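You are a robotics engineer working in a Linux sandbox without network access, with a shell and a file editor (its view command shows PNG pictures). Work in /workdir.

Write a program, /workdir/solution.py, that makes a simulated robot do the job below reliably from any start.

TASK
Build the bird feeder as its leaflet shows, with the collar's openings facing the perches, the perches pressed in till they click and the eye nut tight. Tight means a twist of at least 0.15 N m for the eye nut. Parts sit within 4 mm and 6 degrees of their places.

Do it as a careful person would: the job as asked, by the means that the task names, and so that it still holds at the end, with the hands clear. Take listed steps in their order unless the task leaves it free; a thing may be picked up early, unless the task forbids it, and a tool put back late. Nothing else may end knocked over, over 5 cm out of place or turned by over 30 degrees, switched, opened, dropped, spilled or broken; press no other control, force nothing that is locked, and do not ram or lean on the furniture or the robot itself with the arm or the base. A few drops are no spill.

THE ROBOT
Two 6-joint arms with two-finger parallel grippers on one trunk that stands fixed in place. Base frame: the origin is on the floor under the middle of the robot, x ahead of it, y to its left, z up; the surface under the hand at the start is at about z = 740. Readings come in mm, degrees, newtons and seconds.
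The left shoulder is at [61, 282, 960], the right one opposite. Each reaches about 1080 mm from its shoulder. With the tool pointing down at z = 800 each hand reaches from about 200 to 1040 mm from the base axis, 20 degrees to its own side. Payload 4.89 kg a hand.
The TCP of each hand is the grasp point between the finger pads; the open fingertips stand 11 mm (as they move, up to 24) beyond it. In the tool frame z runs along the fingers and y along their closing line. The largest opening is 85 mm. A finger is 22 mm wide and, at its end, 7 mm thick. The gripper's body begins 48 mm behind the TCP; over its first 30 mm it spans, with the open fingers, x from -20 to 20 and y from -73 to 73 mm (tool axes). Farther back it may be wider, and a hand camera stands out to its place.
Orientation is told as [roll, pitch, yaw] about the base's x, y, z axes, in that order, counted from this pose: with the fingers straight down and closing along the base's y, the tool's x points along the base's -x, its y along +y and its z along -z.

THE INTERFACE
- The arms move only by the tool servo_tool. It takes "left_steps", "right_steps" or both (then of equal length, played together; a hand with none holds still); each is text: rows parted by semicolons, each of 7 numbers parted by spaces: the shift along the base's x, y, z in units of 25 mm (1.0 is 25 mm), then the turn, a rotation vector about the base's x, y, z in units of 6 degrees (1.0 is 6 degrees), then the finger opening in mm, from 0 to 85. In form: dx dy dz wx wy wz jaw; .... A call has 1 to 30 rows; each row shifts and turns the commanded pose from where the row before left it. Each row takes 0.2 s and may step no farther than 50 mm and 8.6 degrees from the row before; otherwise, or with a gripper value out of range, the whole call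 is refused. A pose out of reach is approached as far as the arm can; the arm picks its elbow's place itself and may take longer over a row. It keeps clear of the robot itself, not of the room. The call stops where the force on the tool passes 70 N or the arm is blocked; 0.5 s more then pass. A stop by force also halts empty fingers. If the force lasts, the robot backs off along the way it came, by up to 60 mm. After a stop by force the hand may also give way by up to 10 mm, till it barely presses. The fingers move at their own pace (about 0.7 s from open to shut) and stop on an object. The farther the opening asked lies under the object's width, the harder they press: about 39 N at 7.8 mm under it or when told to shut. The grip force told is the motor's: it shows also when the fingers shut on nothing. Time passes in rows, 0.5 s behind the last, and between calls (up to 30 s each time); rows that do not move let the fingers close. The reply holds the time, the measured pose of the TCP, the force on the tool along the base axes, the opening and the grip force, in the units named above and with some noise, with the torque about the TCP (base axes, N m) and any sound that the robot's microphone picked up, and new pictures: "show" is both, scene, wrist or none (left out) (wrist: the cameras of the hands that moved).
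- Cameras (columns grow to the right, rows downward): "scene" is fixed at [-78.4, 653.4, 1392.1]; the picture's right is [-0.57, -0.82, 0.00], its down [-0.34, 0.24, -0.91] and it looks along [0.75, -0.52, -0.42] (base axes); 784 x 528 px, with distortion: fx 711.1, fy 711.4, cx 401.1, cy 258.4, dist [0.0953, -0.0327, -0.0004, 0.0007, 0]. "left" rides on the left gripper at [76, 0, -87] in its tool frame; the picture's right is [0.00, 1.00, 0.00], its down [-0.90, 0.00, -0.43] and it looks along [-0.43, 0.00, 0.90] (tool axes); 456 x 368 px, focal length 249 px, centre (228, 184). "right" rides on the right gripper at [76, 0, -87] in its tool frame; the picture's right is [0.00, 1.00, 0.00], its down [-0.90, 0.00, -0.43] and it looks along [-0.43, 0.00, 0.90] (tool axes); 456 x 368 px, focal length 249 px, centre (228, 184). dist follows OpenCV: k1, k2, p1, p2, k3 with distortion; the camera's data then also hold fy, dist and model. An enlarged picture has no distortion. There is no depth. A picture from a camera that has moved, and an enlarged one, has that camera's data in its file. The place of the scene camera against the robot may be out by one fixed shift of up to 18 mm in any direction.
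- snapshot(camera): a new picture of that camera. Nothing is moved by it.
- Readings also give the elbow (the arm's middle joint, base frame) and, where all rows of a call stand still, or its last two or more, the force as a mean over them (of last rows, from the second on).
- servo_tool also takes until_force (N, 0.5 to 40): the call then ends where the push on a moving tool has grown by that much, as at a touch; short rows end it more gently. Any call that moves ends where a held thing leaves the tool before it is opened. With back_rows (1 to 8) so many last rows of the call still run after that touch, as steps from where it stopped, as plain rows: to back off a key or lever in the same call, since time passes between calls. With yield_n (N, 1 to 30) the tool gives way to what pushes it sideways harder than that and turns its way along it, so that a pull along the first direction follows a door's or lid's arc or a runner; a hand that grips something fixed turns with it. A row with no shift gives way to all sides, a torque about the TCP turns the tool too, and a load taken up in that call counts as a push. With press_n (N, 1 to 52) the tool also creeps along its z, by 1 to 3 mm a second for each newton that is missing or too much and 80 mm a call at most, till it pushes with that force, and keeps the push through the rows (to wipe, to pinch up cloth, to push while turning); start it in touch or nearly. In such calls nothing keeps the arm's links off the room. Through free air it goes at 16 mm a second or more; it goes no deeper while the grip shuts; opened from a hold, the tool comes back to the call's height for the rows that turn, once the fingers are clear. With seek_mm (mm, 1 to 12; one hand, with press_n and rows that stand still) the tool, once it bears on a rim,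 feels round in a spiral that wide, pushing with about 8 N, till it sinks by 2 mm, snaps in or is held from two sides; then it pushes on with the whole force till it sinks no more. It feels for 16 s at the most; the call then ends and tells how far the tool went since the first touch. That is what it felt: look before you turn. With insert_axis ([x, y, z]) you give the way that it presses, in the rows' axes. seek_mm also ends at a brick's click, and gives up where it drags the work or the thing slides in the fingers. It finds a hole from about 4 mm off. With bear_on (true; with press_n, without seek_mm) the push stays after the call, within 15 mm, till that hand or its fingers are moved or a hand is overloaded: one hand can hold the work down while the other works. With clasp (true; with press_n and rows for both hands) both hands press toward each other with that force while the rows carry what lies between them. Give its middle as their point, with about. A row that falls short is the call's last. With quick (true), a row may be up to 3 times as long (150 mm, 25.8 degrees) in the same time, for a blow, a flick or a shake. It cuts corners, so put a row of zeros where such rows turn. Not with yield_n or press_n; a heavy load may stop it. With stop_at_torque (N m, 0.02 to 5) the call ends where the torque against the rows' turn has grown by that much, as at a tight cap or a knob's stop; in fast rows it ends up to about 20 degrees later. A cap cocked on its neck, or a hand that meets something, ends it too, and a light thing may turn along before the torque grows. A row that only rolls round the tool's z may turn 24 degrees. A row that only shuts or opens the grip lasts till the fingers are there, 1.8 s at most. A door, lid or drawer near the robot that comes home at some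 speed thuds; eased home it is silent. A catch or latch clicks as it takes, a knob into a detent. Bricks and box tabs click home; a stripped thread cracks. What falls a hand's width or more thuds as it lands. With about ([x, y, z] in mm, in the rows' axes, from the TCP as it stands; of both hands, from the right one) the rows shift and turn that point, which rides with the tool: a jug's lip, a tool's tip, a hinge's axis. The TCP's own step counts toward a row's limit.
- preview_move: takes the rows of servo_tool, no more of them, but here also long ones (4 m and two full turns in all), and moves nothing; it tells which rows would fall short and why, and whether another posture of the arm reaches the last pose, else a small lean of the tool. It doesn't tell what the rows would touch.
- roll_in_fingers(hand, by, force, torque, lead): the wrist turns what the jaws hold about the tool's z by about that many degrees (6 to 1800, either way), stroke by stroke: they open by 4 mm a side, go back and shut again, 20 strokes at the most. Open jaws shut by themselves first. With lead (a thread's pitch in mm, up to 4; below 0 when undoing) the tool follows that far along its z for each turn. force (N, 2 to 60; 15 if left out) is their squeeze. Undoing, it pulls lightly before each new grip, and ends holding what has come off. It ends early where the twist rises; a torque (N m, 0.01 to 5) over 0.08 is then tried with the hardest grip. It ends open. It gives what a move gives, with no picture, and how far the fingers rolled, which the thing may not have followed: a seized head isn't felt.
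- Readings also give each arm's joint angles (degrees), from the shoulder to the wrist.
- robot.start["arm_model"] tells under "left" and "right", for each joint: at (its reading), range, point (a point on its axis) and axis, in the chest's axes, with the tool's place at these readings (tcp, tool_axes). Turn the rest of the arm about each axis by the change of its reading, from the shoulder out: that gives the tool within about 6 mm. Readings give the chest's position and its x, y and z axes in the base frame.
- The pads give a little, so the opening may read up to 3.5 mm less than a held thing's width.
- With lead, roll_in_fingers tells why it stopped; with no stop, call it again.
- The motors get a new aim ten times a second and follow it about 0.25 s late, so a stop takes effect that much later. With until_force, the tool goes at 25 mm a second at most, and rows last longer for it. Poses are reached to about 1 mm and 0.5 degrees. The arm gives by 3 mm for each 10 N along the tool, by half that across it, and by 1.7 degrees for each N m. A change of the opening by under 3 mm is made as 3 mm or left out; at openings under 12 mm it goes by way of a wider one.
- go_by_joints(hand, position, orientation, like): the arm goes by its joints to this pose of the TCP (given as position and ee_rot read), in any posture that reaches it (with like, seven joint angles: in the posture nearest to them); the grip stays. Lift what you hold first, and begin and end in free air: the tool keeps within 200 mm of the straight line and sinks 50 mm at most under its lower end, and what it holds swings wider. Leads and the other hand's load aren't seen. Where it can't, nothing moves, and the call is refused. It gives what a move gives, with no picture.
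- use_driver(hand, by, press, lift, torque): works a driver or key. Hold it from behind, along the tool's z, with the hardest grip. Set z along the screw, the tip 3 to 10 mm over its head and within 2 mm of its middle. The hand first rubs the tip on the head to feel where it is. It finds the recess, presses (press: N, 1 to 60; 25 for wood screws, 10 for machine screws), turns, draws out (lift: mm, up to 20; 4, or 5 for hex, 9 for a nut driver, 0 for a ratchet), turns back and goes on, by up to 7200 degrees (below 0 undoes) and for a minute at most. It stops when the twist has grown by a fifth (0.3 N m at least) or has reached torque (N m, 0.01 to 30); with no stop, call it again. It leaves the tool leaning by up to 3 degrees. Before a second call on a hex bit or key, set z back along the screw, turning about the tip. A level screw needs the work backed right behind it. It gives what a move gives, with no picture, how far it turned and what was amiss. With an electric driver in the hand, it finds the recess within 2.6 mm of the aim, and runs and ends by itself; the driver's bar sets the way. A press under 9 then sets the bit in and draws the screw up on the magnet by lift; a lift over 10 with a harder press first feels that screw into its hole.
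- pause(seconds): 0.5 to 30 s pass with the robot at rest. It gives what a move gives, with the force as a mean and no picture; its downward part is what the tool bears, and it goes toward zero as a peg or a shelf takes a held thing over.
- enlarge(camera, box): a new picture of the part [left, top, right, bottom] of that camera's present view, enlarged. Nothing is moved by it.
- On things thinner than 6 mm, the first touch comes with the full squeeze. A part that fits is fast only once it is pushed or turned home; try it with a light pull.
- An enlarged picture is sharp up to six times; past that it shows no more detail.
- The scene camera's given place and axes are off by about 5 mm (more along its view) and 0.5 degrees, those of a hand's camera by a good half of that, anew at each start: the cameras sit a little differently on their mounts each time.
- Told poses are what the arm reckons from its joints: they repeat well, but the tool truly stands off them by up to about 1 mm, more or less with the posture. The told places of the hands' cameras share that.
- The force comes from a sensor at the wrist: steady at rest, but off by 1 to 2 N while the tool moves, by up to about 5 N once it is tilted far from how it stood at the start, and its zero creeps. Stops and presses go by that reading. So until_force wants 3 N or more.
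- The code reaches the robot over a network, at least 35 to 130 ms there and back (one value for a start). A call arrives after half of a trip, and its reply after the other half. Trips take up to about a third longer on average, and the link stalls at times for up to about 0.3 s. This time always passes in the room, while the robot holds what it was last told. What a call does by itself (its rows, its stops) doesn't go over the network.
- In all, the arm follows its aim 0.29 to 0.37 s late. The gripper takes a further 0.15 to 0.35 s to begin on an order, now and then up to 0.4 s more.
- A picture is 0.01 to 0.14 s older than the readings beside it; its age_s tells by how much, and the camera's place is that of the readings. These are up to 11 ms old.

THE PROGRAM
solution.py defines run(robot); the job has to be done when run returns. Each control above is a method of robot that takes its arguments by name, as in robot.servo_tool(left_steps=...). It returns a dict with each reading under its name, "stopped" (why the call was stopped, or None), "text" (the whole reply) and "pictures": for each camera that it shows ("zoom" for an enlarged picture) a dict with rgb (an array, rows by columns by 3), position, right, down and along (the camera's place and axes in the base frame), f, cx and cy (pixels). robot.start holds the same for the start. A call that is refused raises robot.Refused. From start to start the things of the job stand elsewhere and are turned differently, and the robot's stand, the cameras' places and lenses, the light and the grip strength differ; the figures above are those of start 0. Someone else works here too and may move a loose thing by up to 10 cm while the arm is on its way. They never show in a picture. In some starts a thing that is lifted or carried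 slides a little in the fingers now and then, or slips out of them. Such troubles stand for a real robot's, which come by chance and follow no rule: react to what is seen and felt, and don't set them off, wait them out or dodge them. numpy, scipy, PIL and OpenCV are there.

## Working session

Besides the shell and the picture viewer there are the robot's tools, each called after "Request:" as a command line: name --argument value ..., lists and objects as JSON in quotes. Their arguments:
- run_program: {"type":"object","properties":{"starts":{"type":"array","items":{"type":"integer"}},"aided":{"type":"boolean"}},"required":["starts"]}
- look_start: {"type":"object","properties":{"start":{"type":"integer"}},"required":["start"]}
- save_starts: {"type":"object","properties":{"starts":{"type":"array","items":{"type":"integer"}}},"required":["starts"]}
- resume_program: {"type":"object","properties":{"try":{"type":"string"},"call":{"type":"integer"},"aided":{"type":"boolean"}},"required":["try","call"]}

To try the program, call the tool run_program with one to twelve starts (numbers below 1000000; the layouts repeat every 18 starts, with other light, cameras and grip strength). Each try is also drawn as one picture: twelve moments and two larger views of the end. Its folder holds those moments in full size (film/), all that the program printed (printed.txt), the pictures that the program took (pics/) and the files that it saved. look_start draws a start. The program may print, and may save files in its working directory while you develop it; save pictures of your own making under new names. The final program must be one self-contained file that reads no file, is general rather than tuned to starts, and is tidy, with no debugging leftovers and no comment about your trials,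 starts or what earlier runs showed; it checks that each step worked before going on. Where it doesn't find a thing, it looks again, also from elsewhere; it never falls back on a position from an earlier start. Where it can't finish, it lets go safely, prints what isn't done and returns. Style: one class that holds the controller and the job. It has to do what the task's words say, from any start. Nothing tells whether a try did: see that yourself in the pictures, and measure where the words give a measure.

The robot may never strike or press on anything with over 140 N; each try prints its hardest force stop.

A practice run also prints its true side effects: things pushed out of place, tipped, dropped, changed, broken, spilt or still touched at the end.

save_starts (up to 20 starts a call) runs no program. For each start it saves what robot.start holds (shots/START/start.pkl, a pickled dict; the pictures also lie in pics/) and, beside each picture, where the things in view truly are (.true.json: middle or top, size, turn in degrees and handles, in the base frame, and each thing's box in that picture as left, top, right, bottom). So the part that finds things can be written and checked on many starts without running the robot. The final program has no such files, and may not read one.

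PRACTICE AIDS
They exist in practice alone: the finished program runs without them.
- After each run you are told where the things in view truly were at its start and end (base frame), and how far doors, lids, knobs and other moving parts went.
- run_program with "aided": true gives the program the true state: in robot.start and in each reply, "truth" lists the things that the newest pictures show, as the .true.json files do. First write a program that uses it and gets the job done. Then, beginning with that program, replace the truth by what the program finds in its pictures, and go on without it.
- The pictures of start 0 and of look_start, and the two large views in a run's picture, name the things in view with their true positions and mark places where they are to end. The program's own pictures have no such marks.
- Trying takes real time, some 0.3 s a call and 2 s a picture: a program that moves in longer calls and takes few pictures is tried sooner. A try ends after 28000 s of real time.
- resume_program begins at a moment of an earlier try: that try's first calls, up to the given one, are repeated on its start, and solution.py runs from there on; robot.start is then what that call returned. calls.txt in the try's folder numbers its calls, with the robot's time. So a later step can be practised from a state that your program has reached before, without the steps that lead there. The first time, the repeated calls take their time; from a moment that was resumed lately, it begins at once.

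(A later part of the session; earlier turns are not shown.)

View /workdir/scratch/a.png

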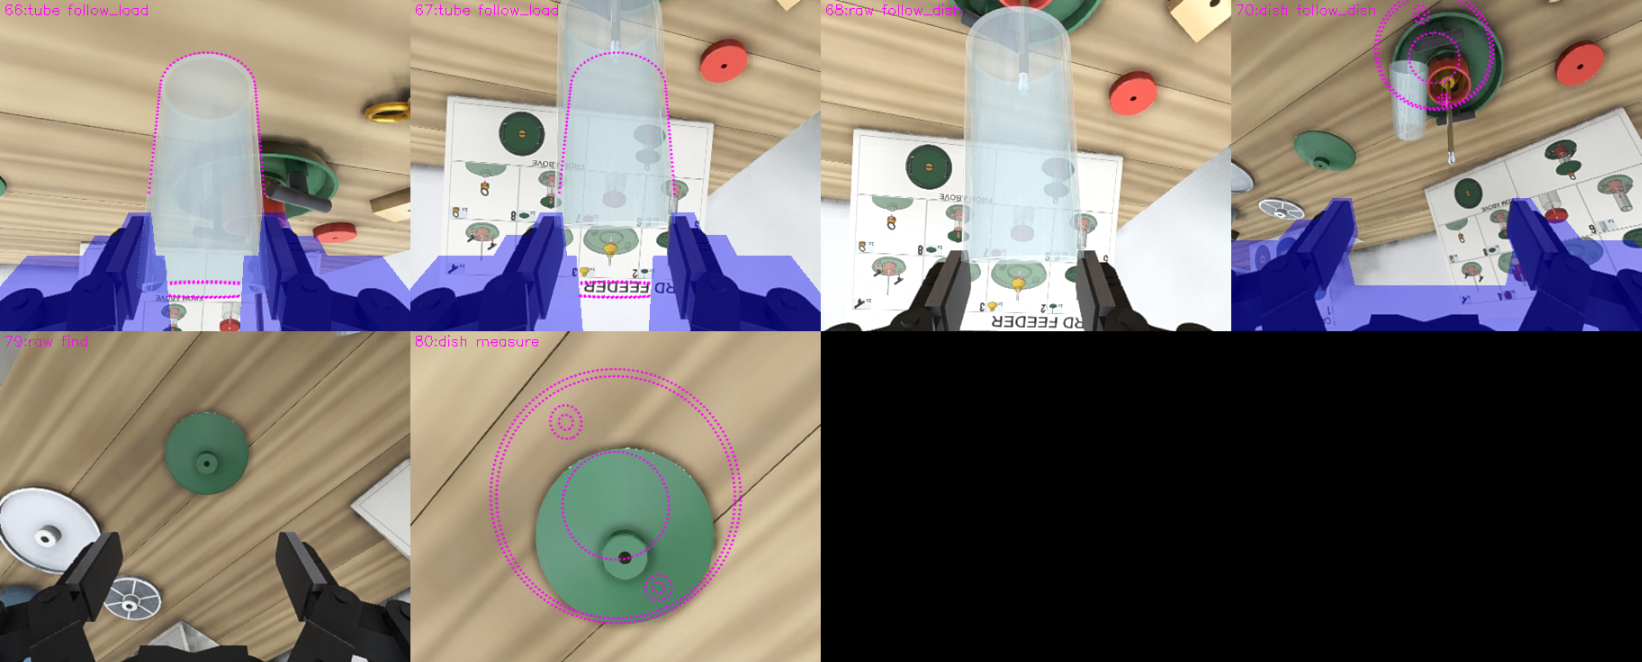

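```bash
cd /workdir && ls && wc -l src/*.py && cat build.sh && cat src/a_head.py
```

```text
build.sh
dev
main.py
pics
runs
scratch
shots
solution.py
src
start0
  217 src/a_head.py
  211 src/b_arm.py
  326 src/c_see.py
  239 src/d_look.py
  197 src/e_plan.py
  335 src/f_job.py
 1525 total
#!/bin/sh
# build.sh [hook.py]: main.py from src/, solution.py = main.py (+ hook)
cd /workdir && cat src/a_head.py src/b_arm.py src/c_see.py src/d_look.py src/e_plan.py src/f_job.py > main.py && cat main.py "$@" > solution.py && python3 -c "import solution" && wc -l main.py
"""Builds the bird feeder as its leaflet shows.

Lengths are in mm and angles in degrees. A pose is a 4 x 4 matrix; a part's own frame has
its origin in the middle of its underside and its z along its axis.
"""
import itertools
from types import SimpleNamespace

import cv2
import numpy as np
from scipy.spatial.transform import Rotation


def pose(position=(0, 0, 0), turn=(0, 0, 0)):
    """The pose at a position, turned by a rotation vector."""
    matrix = np.eye(4)
    matrix[:3, :3] = cv2.Rodrigues(np.radians(np.array(turn, float)))[0]
    matrix[:3, 3] = position
    return matrix


def inverse(place):
    return np.linalg.inv(place)


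def carry(place, points):
    """Points of a frame, told in the frame that its pose is told in."""
    return np.asarray(points, float) @ place[:3, :3].T + place[:3, 3]


def raised(place, height):
    return pose((0, 0, height)) @ place


def turn_of(place):
    """The rotation vector of a pose."""
    return Rotation.from_matrix(place[:3, :3]).as_rotvec(degrees=True)


def yaw_of(place):
    return np.degrees(np.arctan2(-place[0, 1], place[1, 1]))


def heading_of(place, rest):
    """The yaw of a part that rests upright, or the way that the axis of a lying one points."""
    return np.degrees(np.arctan2(*place[1::-1, 2])) if rest[0] % 180 else yaw_of(place)


def wrapped(angle, period=360):
    return (angle + period / 2) % period - period / 2


def sine(angle):
    return np.sin(np.radians(angle))


def cosine(angle):
    return np.cos(np.radians(angle))


def tool_pose(position, angles):
    """The tool's pose for a position and the roll, pitch and yaw that the robot tells."""
    matrix = pose(position)
    matrix[:3, :3] = Rotation.from_euler('xyz', angles, degrees=True).as_matrix() * (-1, 1, -1)
    return matrix


def angles_of(tool):
    return Rotation.from_matrix(tool[:3, :3] * (-1, 1, -1)).as_euler('xyz', degrees=True)


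def circle(radius, height, count=48, x=0):
    angles = np.arange(count) * 360 / count
    return np.c_[x + radius * cosine(angles), radius * sine(angles), np.full(count, height)]


def hull(*profile, place=pose(), count=48):
    """The corners of a convex solid of revolution, from its (radius, height) profile."""
    return carry(place, np.vstack([circle(radius, height, count) for radius, height in profile]))


def skin(*profile, place=pose()):
    """Points some 7 mm apart on the surface that a (radius, height) profile sweeps."""
    stations = [profile[-1]]
    for start, end in zip(profile, profile[1:]):
        count = int(np.hypot(*np.subtract(end, start)) / 7) + 1
        stations.extend(np.linspace(start, end, count, endpoint=False))
    return carry(place, np.vstack([circle(r, z, int(r * .9) + 3) for r, z in stations]))


def describe(**figures):
    """A kind of part.

    colour, solids, bore and creases give its looks and surface its bulk. rests lists how it
    can lie, as (tilt, yaw after which it looks the same, height over the table). It is
    gripped across width, depth behind the fingertips, which stay above its height floor,
    with the tool leaning by one of leans; if it lies on its side, at its height waist.
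    seat is its height in the feeder and entry its height when it first meets the feeder.
    """
    part = SimpleNamespace(**{'bore': (), 'creases': (), 'flat': False, 'keyed': False,
                              'entry': ROD_TIP, **figures})
    part.corners = np.vstack(part.solids)
    part.radius = np.hypot(*part.surface[:, :2].T).max()
    part.height = part.surface[:, 2].max()
    part.middle = np.array([0, 0, (part.corners[:, 2].min() + part.corners[:, 2].max()) / 2])
    return part


ROW_UNITS = (25, 25, 25, 6, 6, 6)
TIGHT = .15
ROD_TIP = 178
NUT_HOME = 168
SOCKET_OFFSET = 58
PERCH_BAR = pose((0, 0, 30), (90, 0, 0))
NUT_EYE = [pose((0, 0, 27), (30 * k, 0, 0)) @ pose((0, 12, 0)) for k in range(12)]
PARTS = {
    'dish': describe(
        colour='green', solids=[hull((77.8, 16), count=96)], keyed=True,
        creases=[circle(74.3, 16, 96), circle(34, 10)]
        + [circle(r, 19, 20, side * SOCKET_OFFSET) for r in (9, 4) for side in (1, -1)],
        surface=np.vstack([skin((78, 0), (78, 16), (66, 18), (48, 18), (34, 10)),
                           skin((3, 10), (3, ROD_TIP))]),
        rests=[(0, 0, 0)], width=6, depth=12, floor=150, leans=(30, 20, 40), seat=0),
    'cone': describe(
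        colour='yellow',
        solids=[hull((19.5, 0), (19.5, 4.4), (9, 17.5)), hull((9, 17.5), (9, 28))],
        creases=[circle(9, 28, 24), circle(4, 28, 16)],
        surface=skin((19.5, 0), (19.5, 4.4), (9, 17.5), (9, 28)),
        rests=[(0, 0, 0), (114, 360, 0)],
        width=18, depth=8, floor=16.4, leans=(38, 43), waist=23, seat=6),
    'collar': describe(
        colour='red', solids=[hull((28.9, 0), (28.9, 40))], keyed=True,
        bore=[circle(22, 0), circle(22, 28), circle(26.8, 40)], creases=[circle(28.9, 40)],
        surface=skin((29, 0), (29, 40)), rests=[(0, 0, 0), (90, 180, 0)],
        width=58, depth=10, floor=17.3, leans=(38, 43), waist=24, seat=6),
    'perch': describe(
        colour='black', keyed=True, flat=True,
        solids=[hull((4.8, -30), (5.9, -29), (5.9, 29), (4.8, 30), place=PERCH_BAR, count=24),
                hull((6.9, 10), (6.9, 30), count=24), hull((3.5, 0), (3.5, 10), count=12)],
        surface=np.vstack([skin((6, -30), (6, 30), place=PERCH_BAR),
                           skin((3.5, 0), (3.5, 10), (7, 10), (7, 30))]),
        rests=[(0, 180, 6), (90, 360, 0)],
        width=14, depth=7, floor=18.4, leans=(30, 38, -30, -38), waist=30, seat=11, entry=19),
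    'tube': describe(
        colour='pale', solids=[hull((25, 0), (25, 100))],
        bore=[circle(22, 0), circle(22, 100)], creases=[circle(25, 100), circle(22, 100)],
        surface=skin((25, 0), (25, 100)), rests=[(0, 0, 0), (90, 180, 0)],
        width=50, depth=14, floor=70, leans=(30, 38, 45), waist=70, seat=34),
    'top': describe(
        colour='red', solids=[hull((29, 0), (29, 13), (28, 14))], creases=[circle(4, 14, 16)],
        surface=skin((29, 0), (29, 14), (4, 14)), rests=[(0, 0, 0)],
        width=58, depth=7, floor=2, leans=(25, 32, 38), waist=7, seat=126),
    'roof': describe(
        colour='green',
        solids=[hull((60, 0), (60, 3.4), (14, 25), count=72), hull((14, 25), (14, 37))],
        creases=[circle(14, 37, 32), circle(4, 37, 16)],
        surface=skin((60, 0), (60, 3.4), (14, 25), (14, 37)), rests=[(0, 0, 0)],
        width=27, depth=7, floor=25.7, leans=(20, 28, 35), waist=31, seat=131),
    'nut': describe(
        colour='yellow', flat=True,
        solids=[hull((12.5, 0), (12.5, 12), (5, 16), count=32)]
        + [hull((2.4, -3.6), (2.4, 3.6), place=piece, count=10) for piece in NUT_EYE],
        surface=np.vstack([skin((12.5, 0), (12.5, 12), (5, 16))]
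                          + [skin((2.4, 0), place=piece) for piece in NUT_EYE]),
        rests=[(108.5, 360, 0), (0, 180, 0)],
        width=5, depth=8, floor=19, leans=(0, 20, -20, 35, -35), waist=7, seat=174),
}
ORDER = ('cone', 'collar', 'perch 1', 'perch 2', 'tube', 'top', 'roof', 'nut')
HANDS = ('left', 'right')
PROBES = sorted(((1.4 * step + .7 * row, 1.2 * row, 0) for step in range(-6, 7)
                 for row in range(-3, 4)), key=lambda at: np.hypot(at[0] / 1.5, at[1]))[1:31]


def other_hand(hand):
    return HANDS[hand == 'left']


def part_of(name):
    return PARTS[name.split()[0]]


def fingertip(gap):
    """How far the fingertips stand beyond the TCP."""
    return np.sqrt(57 ** 2 - (gap / 2 - 5) ** 2) - 33


def hand_boxes(gap):
    """Boxes round the pad, finger, link, palm, body, plug and camera, for y >= 0."""
    tip, y = fingertip(gap), gap / 2
    return np.array([[(-11, y, tip - 20), (11, y + 8, tip)],
                     [(-13.5, y, tip - 40), (13.5, y + 15, tip - 20)],
                     [(-19, max(y - 12, 0), -46), (19, y + 28, tip - 38)],
                     [(-20, 0, -100), (20, max(66, y + 32), -46)],
                     [(-38, 0, -145), (38, 42, -100)],
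                     [(-57, 0, -125), (-33, 20, -85)],
                     [(35, 0, -132), (101, 16, -84)]])


class FeederBuilder:
    """Finds the parts with the hand cameras and puts them together."""

    def __init__(self, robot):
        self.robot = robot
        self.reading = robot.start
        self.clicks = 0
        self.tight = False
        self.troubled = False
        self.table = 740.
        self.arms = {hand: self.describe_arm(hand) for hand in HANDS}
        self.places = {}
        self.mounted = {}
        self.block = np.empty((0, 3))
        self.clutter = np.empty((0, 3))
        self.cells = np.stack(np.meshgrid(np.arange(400., 1300, 10), np.arange(-800., 700, 10),
                                          indexing='ij'), -1)
        self.room = np.zeros(self.cells.shape[:2])
```

```bash
cd /workdir && cat src/b_arm.py
```

```text
    # ---- The arms

    def describe_arm(self, hand):
        model, picture = self.reading['arm_model'][hand], self.reading['pictures'][hand]
        points, across = np.array(model['point']), np.array(model['axis'][1])
        flat = points - np.outer(points @ across, across)
        lengths = np.linalg.norm(np.diff(flat[[1, 3, 4, 6]], axis=0), axis=1)
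        return SimpleNamespace(
            base=points[0] + self.reading['chest position'], upper=lengths[0], fore=lengths[1],
            link=abs((points[6] - points[5]) @ model['axis'][5]),
            tool=abs((model['tcp'] - points[5]) @ model['axis'][6]),
            offset=(points[6] - points[0]) @ across,
            mount=inverse(self.measured(hand)) @ self.told_camera(picture), correction=pose(),
            lens=(picture['f'], np.array([picture['cx'], picture['cy']]), picture['rgb'].shape),
            wood=np.array([.11, .22, 5.2]), aim=self.measured(hand), jaw=85., load=None)

    def measured(self, hand):
        return tool_pose(self.reading[hand + '_position'], self.reading[hand + '_ee_rot'])

    def gap(self, hand):
        return self.reading[hand + '_finger_gap']

    def force(self, hand):
        return np.array(self.reading.get(hand + '_mean force', self.reading[hand + '_ft_force']))

    def use(self, control, **arguments):
        """Uses a control of the robot, and counts the clicks that are heard."""
        try:
            reply = getattr(self.robot, control)(**arguments)
        except self.robot.Refused as refusal:
            raise RuntimeError(f'the robot refused: {refusal}') from refusal
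        self.clicks += any(word in str(reply.get('heard')) for word in ('snap', 'click'))
        return reply

    def servo(self, hand, steps, **options):
        """Plays steps (shift in mm, turn in degrees); tells whether they ran to their end."""
        arm = self.arms[hand]
        rows = [' '.join(f'{value:.4f}' for value in (*np.divide(step, ROW_UNITS), arm.jaw))
                for step in steps]
        for first in range(0, len(rows), 30):
            options[hand + '_steps'] = ';'.join(rows[first:first + 30])
            self.reading = self.use('servo_tool', **options)
            if self.reading['stopped']:
                arm.aim = self.measured(hand)
                return False
        return True

    @staticmethod
    def between(start, end, step, turn=8.):
        """Tool poses from start to end, no farther apart than step and turn."""
        first, last = np.r_[start[:3, 3], angles_of(start)], np.r_[end[:3, 3], angles_of(end)]
        change = np.abs(last - first)
        count = int(max(np.linalg.norm(change[:3]) / step,
                        np.hypot(change[4], change[3] + change[5]) / turn)) + 1
        return [tool_pose(row[:3], row[3:]) for row in np.linspace(first, last, count + 1)]

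    def glide(self, hand, target, step=35., rest=0, **options):
        """Moves the tool straight to a pose; tells whether it got there without a stop."""
        arm = self.arms[hand]
        path = self.between(arm.aim, target, step)
        steps = [np.r_[after[:3, 3] - before[:3, 3], turn_of(after @ inverse(before))]
                 for before, after in zip(path, path[1:])]
        if not self.servo(hand, steps + [np.zeros(6)] * rest, **options):
            return False
        arm.aim, reached = target.copy(), self.measured(hand)
        if np.linalg.norm(self.force(hand)) < 3:
            if np.linalg.norm(reached[:3, 3] - target[:3, 3]) > 1.2:
                arm.aim[:3, 3] = reached[:3, 3]
            if np.linalg.norm(turn_of(reached @ inverse(target))) > 1.2:
                arm.aim[:3, :3] = reached[:3, :3]
        return True

    def move(self, hand, target, step=35., rest=1):
        """Moves through free air."""
        arrived = self.glide(hand, target, step, rest)
        self.check_hold(hand)
        if not arrived:
            raise RuntimeError(f'the {hand} arm was stopped: {self.reading["stopped"]}')

    def set_jaw(self, hand, opening):
        self.arms[hand].jaw = min(opening, 85)
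        self.servo(hand, [np.zeros(6)] * 4)

    def check_hold(self, hand):
        arm = self.arms[hand]
        if arm.load and self.gap(hand) < arm.load.width - min(4, arm.load.width / 2):
            name, arm.load = arm.load.name, None
            raise RuntimeError(f'the {name} slipped out of the fingers')

    def links(self, hand, tool):
        """The reach and the roll that a pose leaves to spare, and the axes of the links."""
        arm, ahead = self.arms[hand], tool[:3, 2]
        wrist = tool[:3, 3] - arm.tool * ahead - arm.base
        bearing = np.degrees(np.arctan2(wrist[1], wrist[0]) - np.arcsin(
            np.clip(arm.offset / np.hypot(*wrist[:2]), -1, 1)))
        out = np.array([cosine(bearing), sine(bearing), 0])
        across = np.array([-out[1], out[0], 0])
        link = np.array([-ahead[2] * across[1], ahead[2] * across[0], ahead @ out])
        link /= np.linalg.norm(link)
        joint = wrist - arm.link * link
        span = np.hypot(joint @ out, joint[2])
        bend = (arm.upper ** 2 + span ** 2 - arm.fore ** 2) / (2 * arm.upper * span)
        slope = np.arctan2(joint[2], joint @ out) + np.arccos(min(bend, 1))
        elbow = arm.upper * (np.cos(slope) * out + (0, 0, np.sin(slope)))
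        roll = np.degrees(np.arctan2(link @ tool[:3, 1], -link @ tool[:3, 0]))
        roll = max(abs(roll), abs(bearing - yaw_of(tool)))
        side = arm.offset * across
        axes = np.array([(elbow, joint - side), (joint - 1.1 * side, joint),
                         (joint - 15 * link, wrist), (wrist - 15 * ahead, wrist + 70 * ahead)])
        return arm.upper + arm.fore - span, 168 - roll, axes + arm.base

    def clearances(self, hand, tool, gap, cloud, load=None):
        """Room left round the hand's boxes, the arm's links and the load; None if out of reach."""
        reach, roll, axes = self.links(hand, tool)
        if reach < 3 or roll < 0:
            return None
        near = carry(inverse(tool), cloud)
        near = near[np.einsum('ij,ij->i', near, near) < 220 ** 2]
        low, high = hand_boxes(gap).transpose(1, 0, 2)
        folded = np.c_[near[:, 0], np.abs(near[:, 1]), near[:, 2]][:, None]
        outside = np.maximum(np.maximum(low - folded, folded - high), 0)
        boxes = np.sqrt(np.einsum('ijk,ijk->ij', outside, outside).min(0, initial=1e4))
        up = tool[2, :3]
        bottoms = (np.minimum(low * up, high * up) @ (1, 0, 1) - high[:, 1] * abs(up[1])
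                   + tool[2, 3] - self.table)
        offsets = cloud[cloud[:, 2] > axes[..., 2].min() - 110][:, None] - axes[:, 0]
        along = axes[:, 1] - axes[:, 0]
        share = np.clip((offsets * along).sum(2) / (along * along).sum(1), 0, 1)
        links = np.linalg.norm(offsets - share[..., None] * along, axis=2).min(0, initial=200)
        links = np.minimum(links, axes[..., 2].min(1) - self.table) - 52
        room = np.r_[np.minimum(boxes, bottoms) - (1, 1, 2, 4, 4, 4, 4), links]
        if load:
            part, local = part_of(load.name), carry(inverse(load.grip), near)
            apart = np.maximum(np.hypot(*local[:, :2].T) - part.radius,
                               np.abs(local[:, 2] - part.height / 2) - part.height / 2)
            bottom = carry(tool @ load.grip, part.surface)[:, 2].min() - self.table
            room = np.r_[room, min(apart.min(initial=100), bottom)]
        return room

    def strain(self, hand, tool, gap, cloud, rise=0):
        """How awkward a pose and the way straight up from it are; infinite if impossible."""
        reach, roll, _ = self.links(hand, tool)
        reach = min(reach, self.links(hand, raised(tool, rise))[0])
        if reach < 4 or roll < 0:
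            return np.inf
        least = np.inf
        for height in np.linspace(0, rise, int(rise / 35) + 1 + (rise > 0)):
            least = np.minimum(least, self.clearances(hand, raised(tool, height), gap, cloud))
            if least.min() <= 0:
                return np.inf
        crowding = (1.5 / (least[:2] + 2)).sum() + 12 / (least[2:].min() + 3)
        return crowding + 20 / reach + ((168 - roll) / 120) ** 2

    def obstacles(self, without=None):
        """Points on everything that stands on the table, but for one part."""
        return np.vstack([self.block, self.clutter] + [
            carry(place, part_of(name).surface)
            for name, place in self.things().items() if name != without])

    def things(self):
        """The poses of all parts that are not in a hand."""
        held = [arm.load.name for arm in self.arms.values() if arm.load]
        seats = {name: self.places['dish'] @ seat for name, seat in self.mounted.items()}
        return {name: place for name, place in {**self.places, **seats}.items() if name not in held}

    def within_reach(self, hand, tool):
        """The pose, drawn toward the shoulder as far as it takes to reach it."""
        inward = (self.arms[hand].base - tool[:3, 3]) * (1, 1, 0)
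        while self.links(hand, tool)[0] < 3.5:
            tool = pose(inward / np.linalg.norm(inward) * 6) @ tool
        return tool

    def travel(self, hand, target, opening=None):
        """Takes a hand up, over everything in its way, and down to a pose with a new opening."""
        arm = self.arms[hand]
        self.park(other_hand(hand))
        cloud, gap = self.obstacles(), self.gap(hand) if opening is None else opening

        def room(start, end, gap, load=None):
            rooms = (self.clearances(hand, tool, gap, cloud, load)
                     for tool in self.between(start, end, 25, 10))
            return (-np.inf if found is None else found.min() for found in rooms)

        lowest, widest = min(arm.aim[2, 3], target[2, 3]), max(gap, self.gap(hand))
        for margin, level in itertools.product((20, 12, 6) if arm.load else (35, 20, 8),
                                               lowest + np.arange(0, 350, 25)):
            first, second = (self.within_reach(hand, raised(end, max(level - end[2, 3], 0)))
                             for end in (arm.aim, target))
            if (all(found > margin for found in room(first, second, widest, arm.load))
                    and all(found > -1 for found in room(second, target, gap))):
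                break
        else:
            raise RuntimeError(f'the {hand} hand finds no free way')
        for stop in (first, second, target):
            if stop is second and opening is not None:
                arm.jaw = opening
            if stop is target and opening is not None and abs(self.gap(hand) - opening) > 4:
                self.set_jaw(hand, opening)
            if np.abs(stop - arm.aim).max() > .01:
                self.move(hand, stop, 25 if arm.load else 40)

    def park(self, hand):
        """Draws a hand back to its own side, above everything on the table."""
        arm = self.arms[hand]
        home = tool_pose((430, arm.base[1] * 1.1, self.table + 330), (0, 0, 0))
        if np.linalg.norm(arm.aim[:3, 3] - home[:3, 3]) > 20:
            rise = self.table + 300 - arm.aim[2, 3]
            if rise > 10:
                self.move(hand, self.within_reach(hand, raised(arm.aim, rise)), 45, 0)
            self.move(hand, home, 45, 0)
```

```bash
cd /workdir && cat src/c_see.py
```

```text
    # ---- The cameras

    @staticmethod
    def told_camera(picture):
        camera = pose(picture['position'])
        camera[:3, :3] = np.c_[picture['right'], picture['down'], picture['along']]
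        return camera

    def camera(self, view):
        return view.told @ self.arms[view.hand].correction

    def project(self, view, points):
        """Where points show in a picture, as (column, row) from its first pixel's middle."""
        camera = self.camera(view)
        local = (points - camera[:3, 3]) @ camera[:3, :3]
        return view.centre - .5 + view.focal * local[..., :2] / np.maximum(local[..., 2:], 5)

    def point_at(self, view, pixel, height):
        """The point at a height that a pixel shows."""
        camera = self.camera(view)
        ray = camera[:3, :3] @ np.r_[(pixel + .5 - view.centre) / view.focal, 1]
        return camera[:3, 3] + ray * (height - camera[2, 3]) / min(ray[2], -.05)

    def scale(self, view, point):
        """Pixels to the mm at a point."""
        camera = self.camera(view)
        return view.focal / max((point - camera[:3, 3]) @ camera[:3, 2], 5)

    @staticmethod
    def sample(image, pixels, outside=0):
        pixels = np.asarray(pixels, np.float32)
        flat = pixels.reshape(-1, pixels.shape[-2], 2)
        values = cv2.remap(image, flat, None, cv2.INTER_LINEAR, borderValue=(outside,) * 3)
        return values.reshape(pixels.shape[:-1] + image.shape[2:])

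    @staticmethod
    def fill(mask, pixels, value=1):
        corners = np.round(np.clip(pixels, -5000, 5000) * 16).astype(np.int32)
        cv2.fillConvexPoly(mask, cv2.convexHull(corners), value, shift=4)

    def picture(self, hand, around=None):
        """A picture of a hand's camera, enlarged to the given points if there are any."""
        arm = self.arms[hand]
        if around is None:
            data = self.use('snapshot', camera=hand)['pictures'][hand]
        else:
            focal, centre, (rows, columns, _) = arm.lens
            pixels = self.project(SimpleNamespace(hand=hand, focal=focal, centre=centre,
                                                  told=self.measured(hand) @ arm.mount), around)
            size = np.array([columns, rows])
            half = size / 2 * np.clip(((np.ptp(pixels, axis=0) * 1.2 + 14) / size).max(), .17, 1)
            middle = np.clip((pixels.min(0) + pixels.max(0)) / 2, half, size - half)
            box = [int(round(edge)) for edge in np.r_[middle - half, middle + half]]
            data = self.use('enlarge', camera=hand, box=box)['pictures']['zoom']
        return self.develop(hand, data, self.gap(hand))

    def develop(self, hand, data, gap):
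        """A picture with its camera, the colours in it and what the fingers leave open."""
        arm, told = self.arms[hand], self.told_camera(data)
        view = SimpleNamespace(hand=hand, told=told, tool=told @ inverse(arm.mount),
                               focal=data['f'], centre=np.array([data['cx'], data['cy']]),
                               open=np.ones(data['rgb'].shape[:2], np.float32))
        for box, side in itertools.product(hand_boxes(gap)[:4], (1, -1)):
            corners = np.array(list(itertools.product(*(box + [[-.7], [.7]]).T))) * (1, side, 1)
            self.fill(view.open, self.project(view, carry(view.tool, corners)), 0)
        rgb = cv2.GaussianBlur(data['rgb'].astype(np.float32), (0, 0), .8)
        red, green, blue = np.log(rgb + 12).transpose(2, 0, 1)
        view.tones = np.dstack([red - green, green - blue, (red + green + blue) / 3])
        warm, gold, light = view.tones.transpose(2, 0, 1)
        wood = (np.abs(warm - .14) < .14) & (np.abs(gold - .28) < .15) & (light > 4.4)
        if wood.mean() > .1:
            arm.wood = np.median(view.tones[wood], axis=0)
        warm, gold, light = (view.tones - arm.wood.astype(np.float32)).transpose(2, 0, 1)

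        def over(value, limit, softness):
            return np.clip(.5 + (value - limit) / softness, 0, 1)

        greenish, dark = over(-warm, .27, .12), over(-light, .45, .3)
        grey = over(-.85 * gold - .5 * warm, .1, .08) * (1 - greenish) * over(-warm, -.1, .1)
        reddish = over(warm, .3, .2) * over(-gold, -.35, .2)
        yellowish = over(gold, .22, .2) * (1 - greenish) * over(-warm, -.55, .2)
        sooty = over(-light, .9, .3) * (1 - np.maximum.reduce([greenish, reddish, yellowish]))
        view.colours = {'green': greenish, 'red': reddish, 'yellow': yellowish,
                        'black': np.maximum(grey * dark, sooty), 'pale': grey * (1 - dark)}
        view.colours['wood'] = np.maximum(1 - sum(view.colours.values()), 0)
        return view

    def silhouette(self, view, part, place, shape, corner=(0, 0)):
        """The pixels that a part covers, in a window of the picture."""
        mask = np.zeros(shape, np.uint8)
        for solid in part.solids:
            self.fill(mask, self.project(view, carry(place, solid)) - corner)
        if len(part.bore):
            through = np.ones(shape, np.uint8)
            for rim in part.bore:
                opening = np.zeros(shape, np.uint8)
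                self.fill(opening, self.project(view, carry(place, rim)) - corner)
                through &= opening
            mask[through > 0] = 0
        return mask

    def hide(self, view, things):
        """Marks what these parts cover as not to be used."""
        for name, place in things.items():
            mask = self.silhouette(view, part_of(name), place, view.open.shape)
            view.open[cv2.dilate(mask, np.ones((9, 9))) > 0] = 0

    def showing(self, view, part, place):
        """The share of a part that lies in the open part of a picture."""
        return self.sample(view.open, self.project(view, carry(place, part.corners))).mean()

    # ---- Finding the parts

    def resting(self, part, rest, yaw, middle):
        """The pose of a part that rests on the table with its middle over a point."""
        place = pose(turn=(0, 0, yaw)) @ pose(turn=(0, rest[0], 0))
        place[:2, 3] = middle[:2] - carry(place, part.middle)[:2]
        corners = part.surface if rest[0] == 0 else part.corners
        place[2, 3] = self.table + rest[2] - carry(place, corners)[:, 2].min()
        return place

    def match(self, view, part, place, slack):
        """Slides a part to where it fits a picture best; gives the fit (up to 1) and the pose."""
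        middle = carry(place, part.middle)
        scale = self.scale(view, middle)
        band, play = int(max(4 * scale, 2)), int(slack * scale) + 1
        pixels = self.project(view, carry(place, part.corners))
        corner = np.floor(pixels.min(0)) - band - 1
        columns, rows = (pixels.max(0) - corner).astype(int) + band + 3
        if max(columns, rows) > 700:
            return -1, place
        mask = self.silhouette(view, part, place, (rows, columns), corner)
        disc = cv2.getStructuringElement(cv2.MORPH_ELLIPSE, (2 * band + 1,) * 2)
        outer = (cv2.dilate(mask, disc) - mask).astype(np.float32)
        inner = mask - .7 * cv2.erode(mask, disc).astype(np.float32)
        window = np.float32([[1, 0, play - corner[0]], [0, 1, play - corner[1]]])
        colour, pale, known = (
            cv2.warpAffine(layer, window, (columns + 2 * play, rows + 2 * play))
            for layer in (view.colours[part.colour], view.colours['pale'], view.open))
        scores = (cv2.matchTemplate(colour * known, inner / max(inner.sum(), 1), cv2.TM_CCORR)
                  + cv2.matchTemplate((1 - np.maximum(colour, pale / 2)) * known,
                                      outer / max(outer.sum(), 1), cv2.TM_CCORR) - 1)
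        _, score, _, best = cv2.minMaxLoc(scores)
        pixel = self.project(view, middle) + best - play
        return score, pose(self.point_at(view, pixel, middle[2]) - middle) @ place

    def candidates(self, view, part):
        """Resting poses of a part that fit a picture, best first, each with its fit."""
        rows, columns = view.open.shape
        size = np.linalg.norm(np.ptp(part.corners, axis=0)) / 4
        spread = size * self.scale(view, self.point_at(
            view, np.array([columns / 2, rows / 3]), self.table)) / 2
        colour = view.colours[part.colour] * view.open
        blobs = (cv2.GaussianBlur(colour, (0, 0), spread)
                 - cv2.GaussianBlur(colour, (0, 0), 2.5 * spread))
        peaks = np.argwhere((blobs > .1) & (blobs >= cv2.dilate(blobs, np.ones((9, 9)))))
        peaks = [peak[::-1] for peak in sorted(peaks, key=lambda peak: -blobs[tuple(peak)])
                 if self.on_table(self.point_at(view, peak[::-1], self.table + part.middle[2]))]
        found = []
        for peak, rest in itertools.product(peaks[:10], part.rests):
            height = carry(self.resting(part, rest, 0, np.zeros(3)), part.middle)[2]
            middle, best, yaws = self.point_at(view, peak, height), 0, range(0, rest[1] + 1, 30)
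            for slack, step in ((size, 10), (6, 4), (3, 0)):
                (score, place), best = max(
                    ((self.match(view, part, self.resting(part, rest, yaw, middle), slack), yaw)
                     for yaw in yaws), key=lambda option: option[0][0])
                middle = carry(place, part.middle)
                yaws = (best - step, best, best + step) if rest[1] else (0,)
                if score < .1:
                    break
            found.append((score - .06 * (rest is not part.rests[0]), place))
        return sorted(found, key=lambda option: -option[0])

    def on_table(self, point):
        """Whether a point lies where a part of the job can be."""
        if not self.room.any():
            return True
        row, column = np.round((point[:2] - self.cells[0, 0]) / 10).astype(int)
        return self.room[max(row - 2, 0):max(row + 3, 0), max(column - 2, 0):max(column + 3, 0)].any()

    def search(self, name, views, near=None):
        """The pose in which a loose part fits the pictures best, or None."""
        part, best, least = part_of(name), None, .3
        others = [(part_of(other), place) for other, place in self.things().items()
                  if other != name and part_of(other).colour == part.colour]
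        for view in views:
            for score, place in self.candidates(view, part)[:5]:
                middle = carry(place, part.middle)
                if score < least or any(
                        np.linalg.norm(carry(there, other.middle) - middle) < 25
                        and (other is part or self.match(view, other, there, 6)[0] > score - .1)
                        for other, there in others):
                    continue
                scores = [self.match(other, part, place, 10)[0] for other in views
                          if other is not view and self.showing(other, part, place) > .99]
                score = (score + sum(scores)) / (1.15 + len(scores))
                if near is not None:
                    score -= max(np.linalg.norm(middle - near) - 120, 0) / 1500
                if score > least:
                    best, least = place, score
        return best

    def contour(self, view, part, place, creases):
        """Points on a part's edges, their normals in the picture, and which are its outline."""
        loops = []
        for solid in part.solids:
            points = carry(place, solid)
            corners = cv2.convexHull(self.project(view, points).astype(np.float32),
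                                     returnPoints=False)[:, 0]
            loops.append((points[corners], True))
        eye = carry(inverse(place), self.camera(view)[:3, 3])
        loops += [(carry(place, crease), False) for crease in part.creases
                  if creases and eye[2] > crease[0, 2] + 10]
        covered = self.silhouette(view, part, place, view.open.shape).astype(np.float32)
        found = []
        for points, outline in loops:
            points = np.vstack([points, points[:1]])
            pixels = self.project(view, points)
            sides = np.diff(pixels, axis=0)
            run = np.r_[0, np.cumsum(np.linalg.norm(sides, axis=1) + 1e-6)]
            index = np.interp(np.arange(.1, run[-1], 5), run, np.arange(len(run)))
            whole, share = index.astype(int), (index % 1)[:, None]
            normals = sides[whole, ::-1] * (1, -1) / np.diff(run)[whole, None]
            at = pixels[whole] + share * sides[whole]
            normals *= np.sign(((at - pixels.mean(0)) * normals).sum(1))[:, None]
            keep = self.sample(view.open, at) > .99
            if outline:
                keep &= self.sample(covered, at + 2.5 * normals) < .3
            points = points[whole] * (1 - share) + points[whole + 1] * share
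            found.append(np.c_[points, normals, np.full(len(at), outline)][keep])
        found = np.vstack(found)
        return found[:, :3], found[:, 3:5], found[:, 5] > 0

    def edges(self, view, colour, pixels, normals, outline, width):
        """How far along its normal each point finds its edge, and how clear that edge is."""
        steps = np.arange(-np.ceil(width) - 2.5, np.ceil(width) + 2.6, .5)
        lines = pixels[:, None] + steps[:, None] * normals[:, None]
        tones, own = self.sample(view.tones, lines), self.sample(view.colours[colour], lines)
        strength = np.linalg.norm(tones[:, 5:-3] - tones[:, 3:-5], axis=2)
        strength *= self.sample(view.open, lines[:, 4:-4]) > .99
        leaving = np.maximum(own[:, :-8] - own[:, 8:], 0)
        steps = steps[4:-4]
        liking = np.where(outline[:, None], .15 + leaving, 1) * np.exp(-(steps / width) ** 2)
        best = np.argmax((np.sqrt(strength) * liking)[:, 1:-1], axis=1) + 1
        rows = np.arange(len(best))
        for _ in range(2):
            around = np.clip(best[:, None] + (0, -1, 1), 1, len(steps) - 2)
            best = around[rows, strength[rows[:, None], around].argmax(1)]
        before, peak, after = (strength[rows, best + k] for k in (-1, 0, 1))
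        between = (after - before) / np.maximum(4 * peak - 2 * before - 2 * after, 1e-6)
        return steps[best] + .5 * np.clip(between, -1, 1), np.clip(peak / .05 - .3, 0, 1)

    def fit(self, views, part, place, spread, axes=pose(), widths=(6, 4, 3, 2, 1.2, .8, .6),
            singly=None):
        """Fits a part's edges to pictures; gives its pose and the share of edges that agree.

        spread tells how far the pose may be off, along and about the given axes. Where singly
        gives the part's pose before the camera in each picture, the camera's seat on its hand
        is fitted as well.
        """
        arm, middle = self.arms[views[0].hand], carry(place, part.middle)
        pivot = pose(middle - axes[:3, 3]) @ axes
        start = inverse(pivot) @ place
        stiffness = 1 / np.square(np.r_[spread, (3, 3, 3, .5, .5, .5) if singly else [1e-6] * 6])
        change, agreeing = np.zeros(12), 0
        for width in widths:
            if singly:
                arm.correction = pose(change[6:9], change[9:])
            normal, pull, votes = np.diag(stiffness), -stiffness * change, [0]
            for index, view in enumerate(views):
                scale, camera = self.scale(view, middle), self.camera(view)
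                guess = camera @ singly[index] if singly else place
                points, normals, outline = self.contour(view, part, guess, width <= 2)
                if len(points) < 5:
                    continue
                pixels, reach = self.project(view, points), max(width * scale, 1.5)
                misses, clear = self.edges(view, part.colour, pixels, normals, outline, reach)
                weights = clear / (1 + (2.5 * misses / reach) ** 2)
                weights *= min(60 / len(points), 1) / (.25 + (.15 * scale) ** 2)
                points = carry(place @ inverse(guess), points)
                misses += ((pixels - self.project(view, points)) * normals).sum(1)
                local = carry(inverse(camera), points)
                slope = np.c_[normals, -(normals * local[:, :2]).sum(1) / local[:, 2]]
                slope *= view.focal / local[:, 2:]
                turned = slope @ camera[:3, :3].T @ pivot[:3, :3]
                lever = carry(inverse(pivot), points) - change[:3]
                jacobian = np.c_[turned, np.radians(np.cross(lever, turned)),
                                 -slope, -np.radians(np.cross(local, slope))]
                normal += jacobian.T @ (jacobian * weights[:, None])
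                pull += jacobian.T @ (misses * weights)
                votes.extend(clear * (np.abs(misses) < .6 + .35 * scale))
            change += np.linalg.solve(normal, pull)
            place, agreeing = pivot @ pose(change[:3], change[3:6]) @ start, np.mean(votes)
        return place, agreeing

    def socket_yaw(self, view, place):
        """The dish's pose, turned so that its x runs through the two dark socket holes."""
        yaws = np.arange(-90, 90)
        spots = np.vstack([circle(r, 19, 8, side * SOCKET_OFFSET)
                           for r in (6.8, 1.5) for side in (1, -1)])
        pixels = self.project(view, np.array([carry(place @ pose(turn=(0, 0, yaw)), spots)
                                              for yaw in yaws]))
        light, known = self.sample(view.tones, pixels)[..., 2], self.sample(view.open, pixels)
        contrast = ((light[:, :16] - light[:, 16:]) * known[:, :16] * known[:, 16:]).sum(1)
        return place @ pose(turn=(0, 0, yaws[np.argmax(contrast)]))

    def arch_yaw(self, views, place):
        """The collar's pose, turned so that its x runs through the arches."""
        wall = np.vstack([circle(28.9, height, 240) for height in (4.5, 6, 7.5)])
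        yaws = np.arange(-90, 90, .5)
        sideways = np.array([-sine(yaws), cosine(yaws), 0 * yaws])
        evidence = 0
        for view in views:
            eye = carry(inverse(place), self.camera(view)[:3, 3])
            rays = eye - wall
            facing = (rays * wall)[:, :2].sum(1) / 28.9 > .15 * np.linalg.norm(rays, axis=1)
            ground = wall - rays * (wall[:, 2:] / rays[:, 2:])
            pixels = self.project(view, carry(place, wall))
            hole = (.5 - self.sample(view.colours['red'], pixels)) * self.sample(view.open, pixels)
            opening = np.maximum(np.abs(wall @ sideways), np.abs(ground @ sideways)) < 12
            evidence += (hole * facing) @ opening
        if evidence.max() < 5:
            raise RuntimeError('the arches of the collar are not to be seen')
        best = np.convolve(np.r_[evidence[-3:], evidence, evidence[:3]], np.ones(7), 'valid')
        return place @ pose(turn=(0, 0, yaws[np.argmax(best)]))
```

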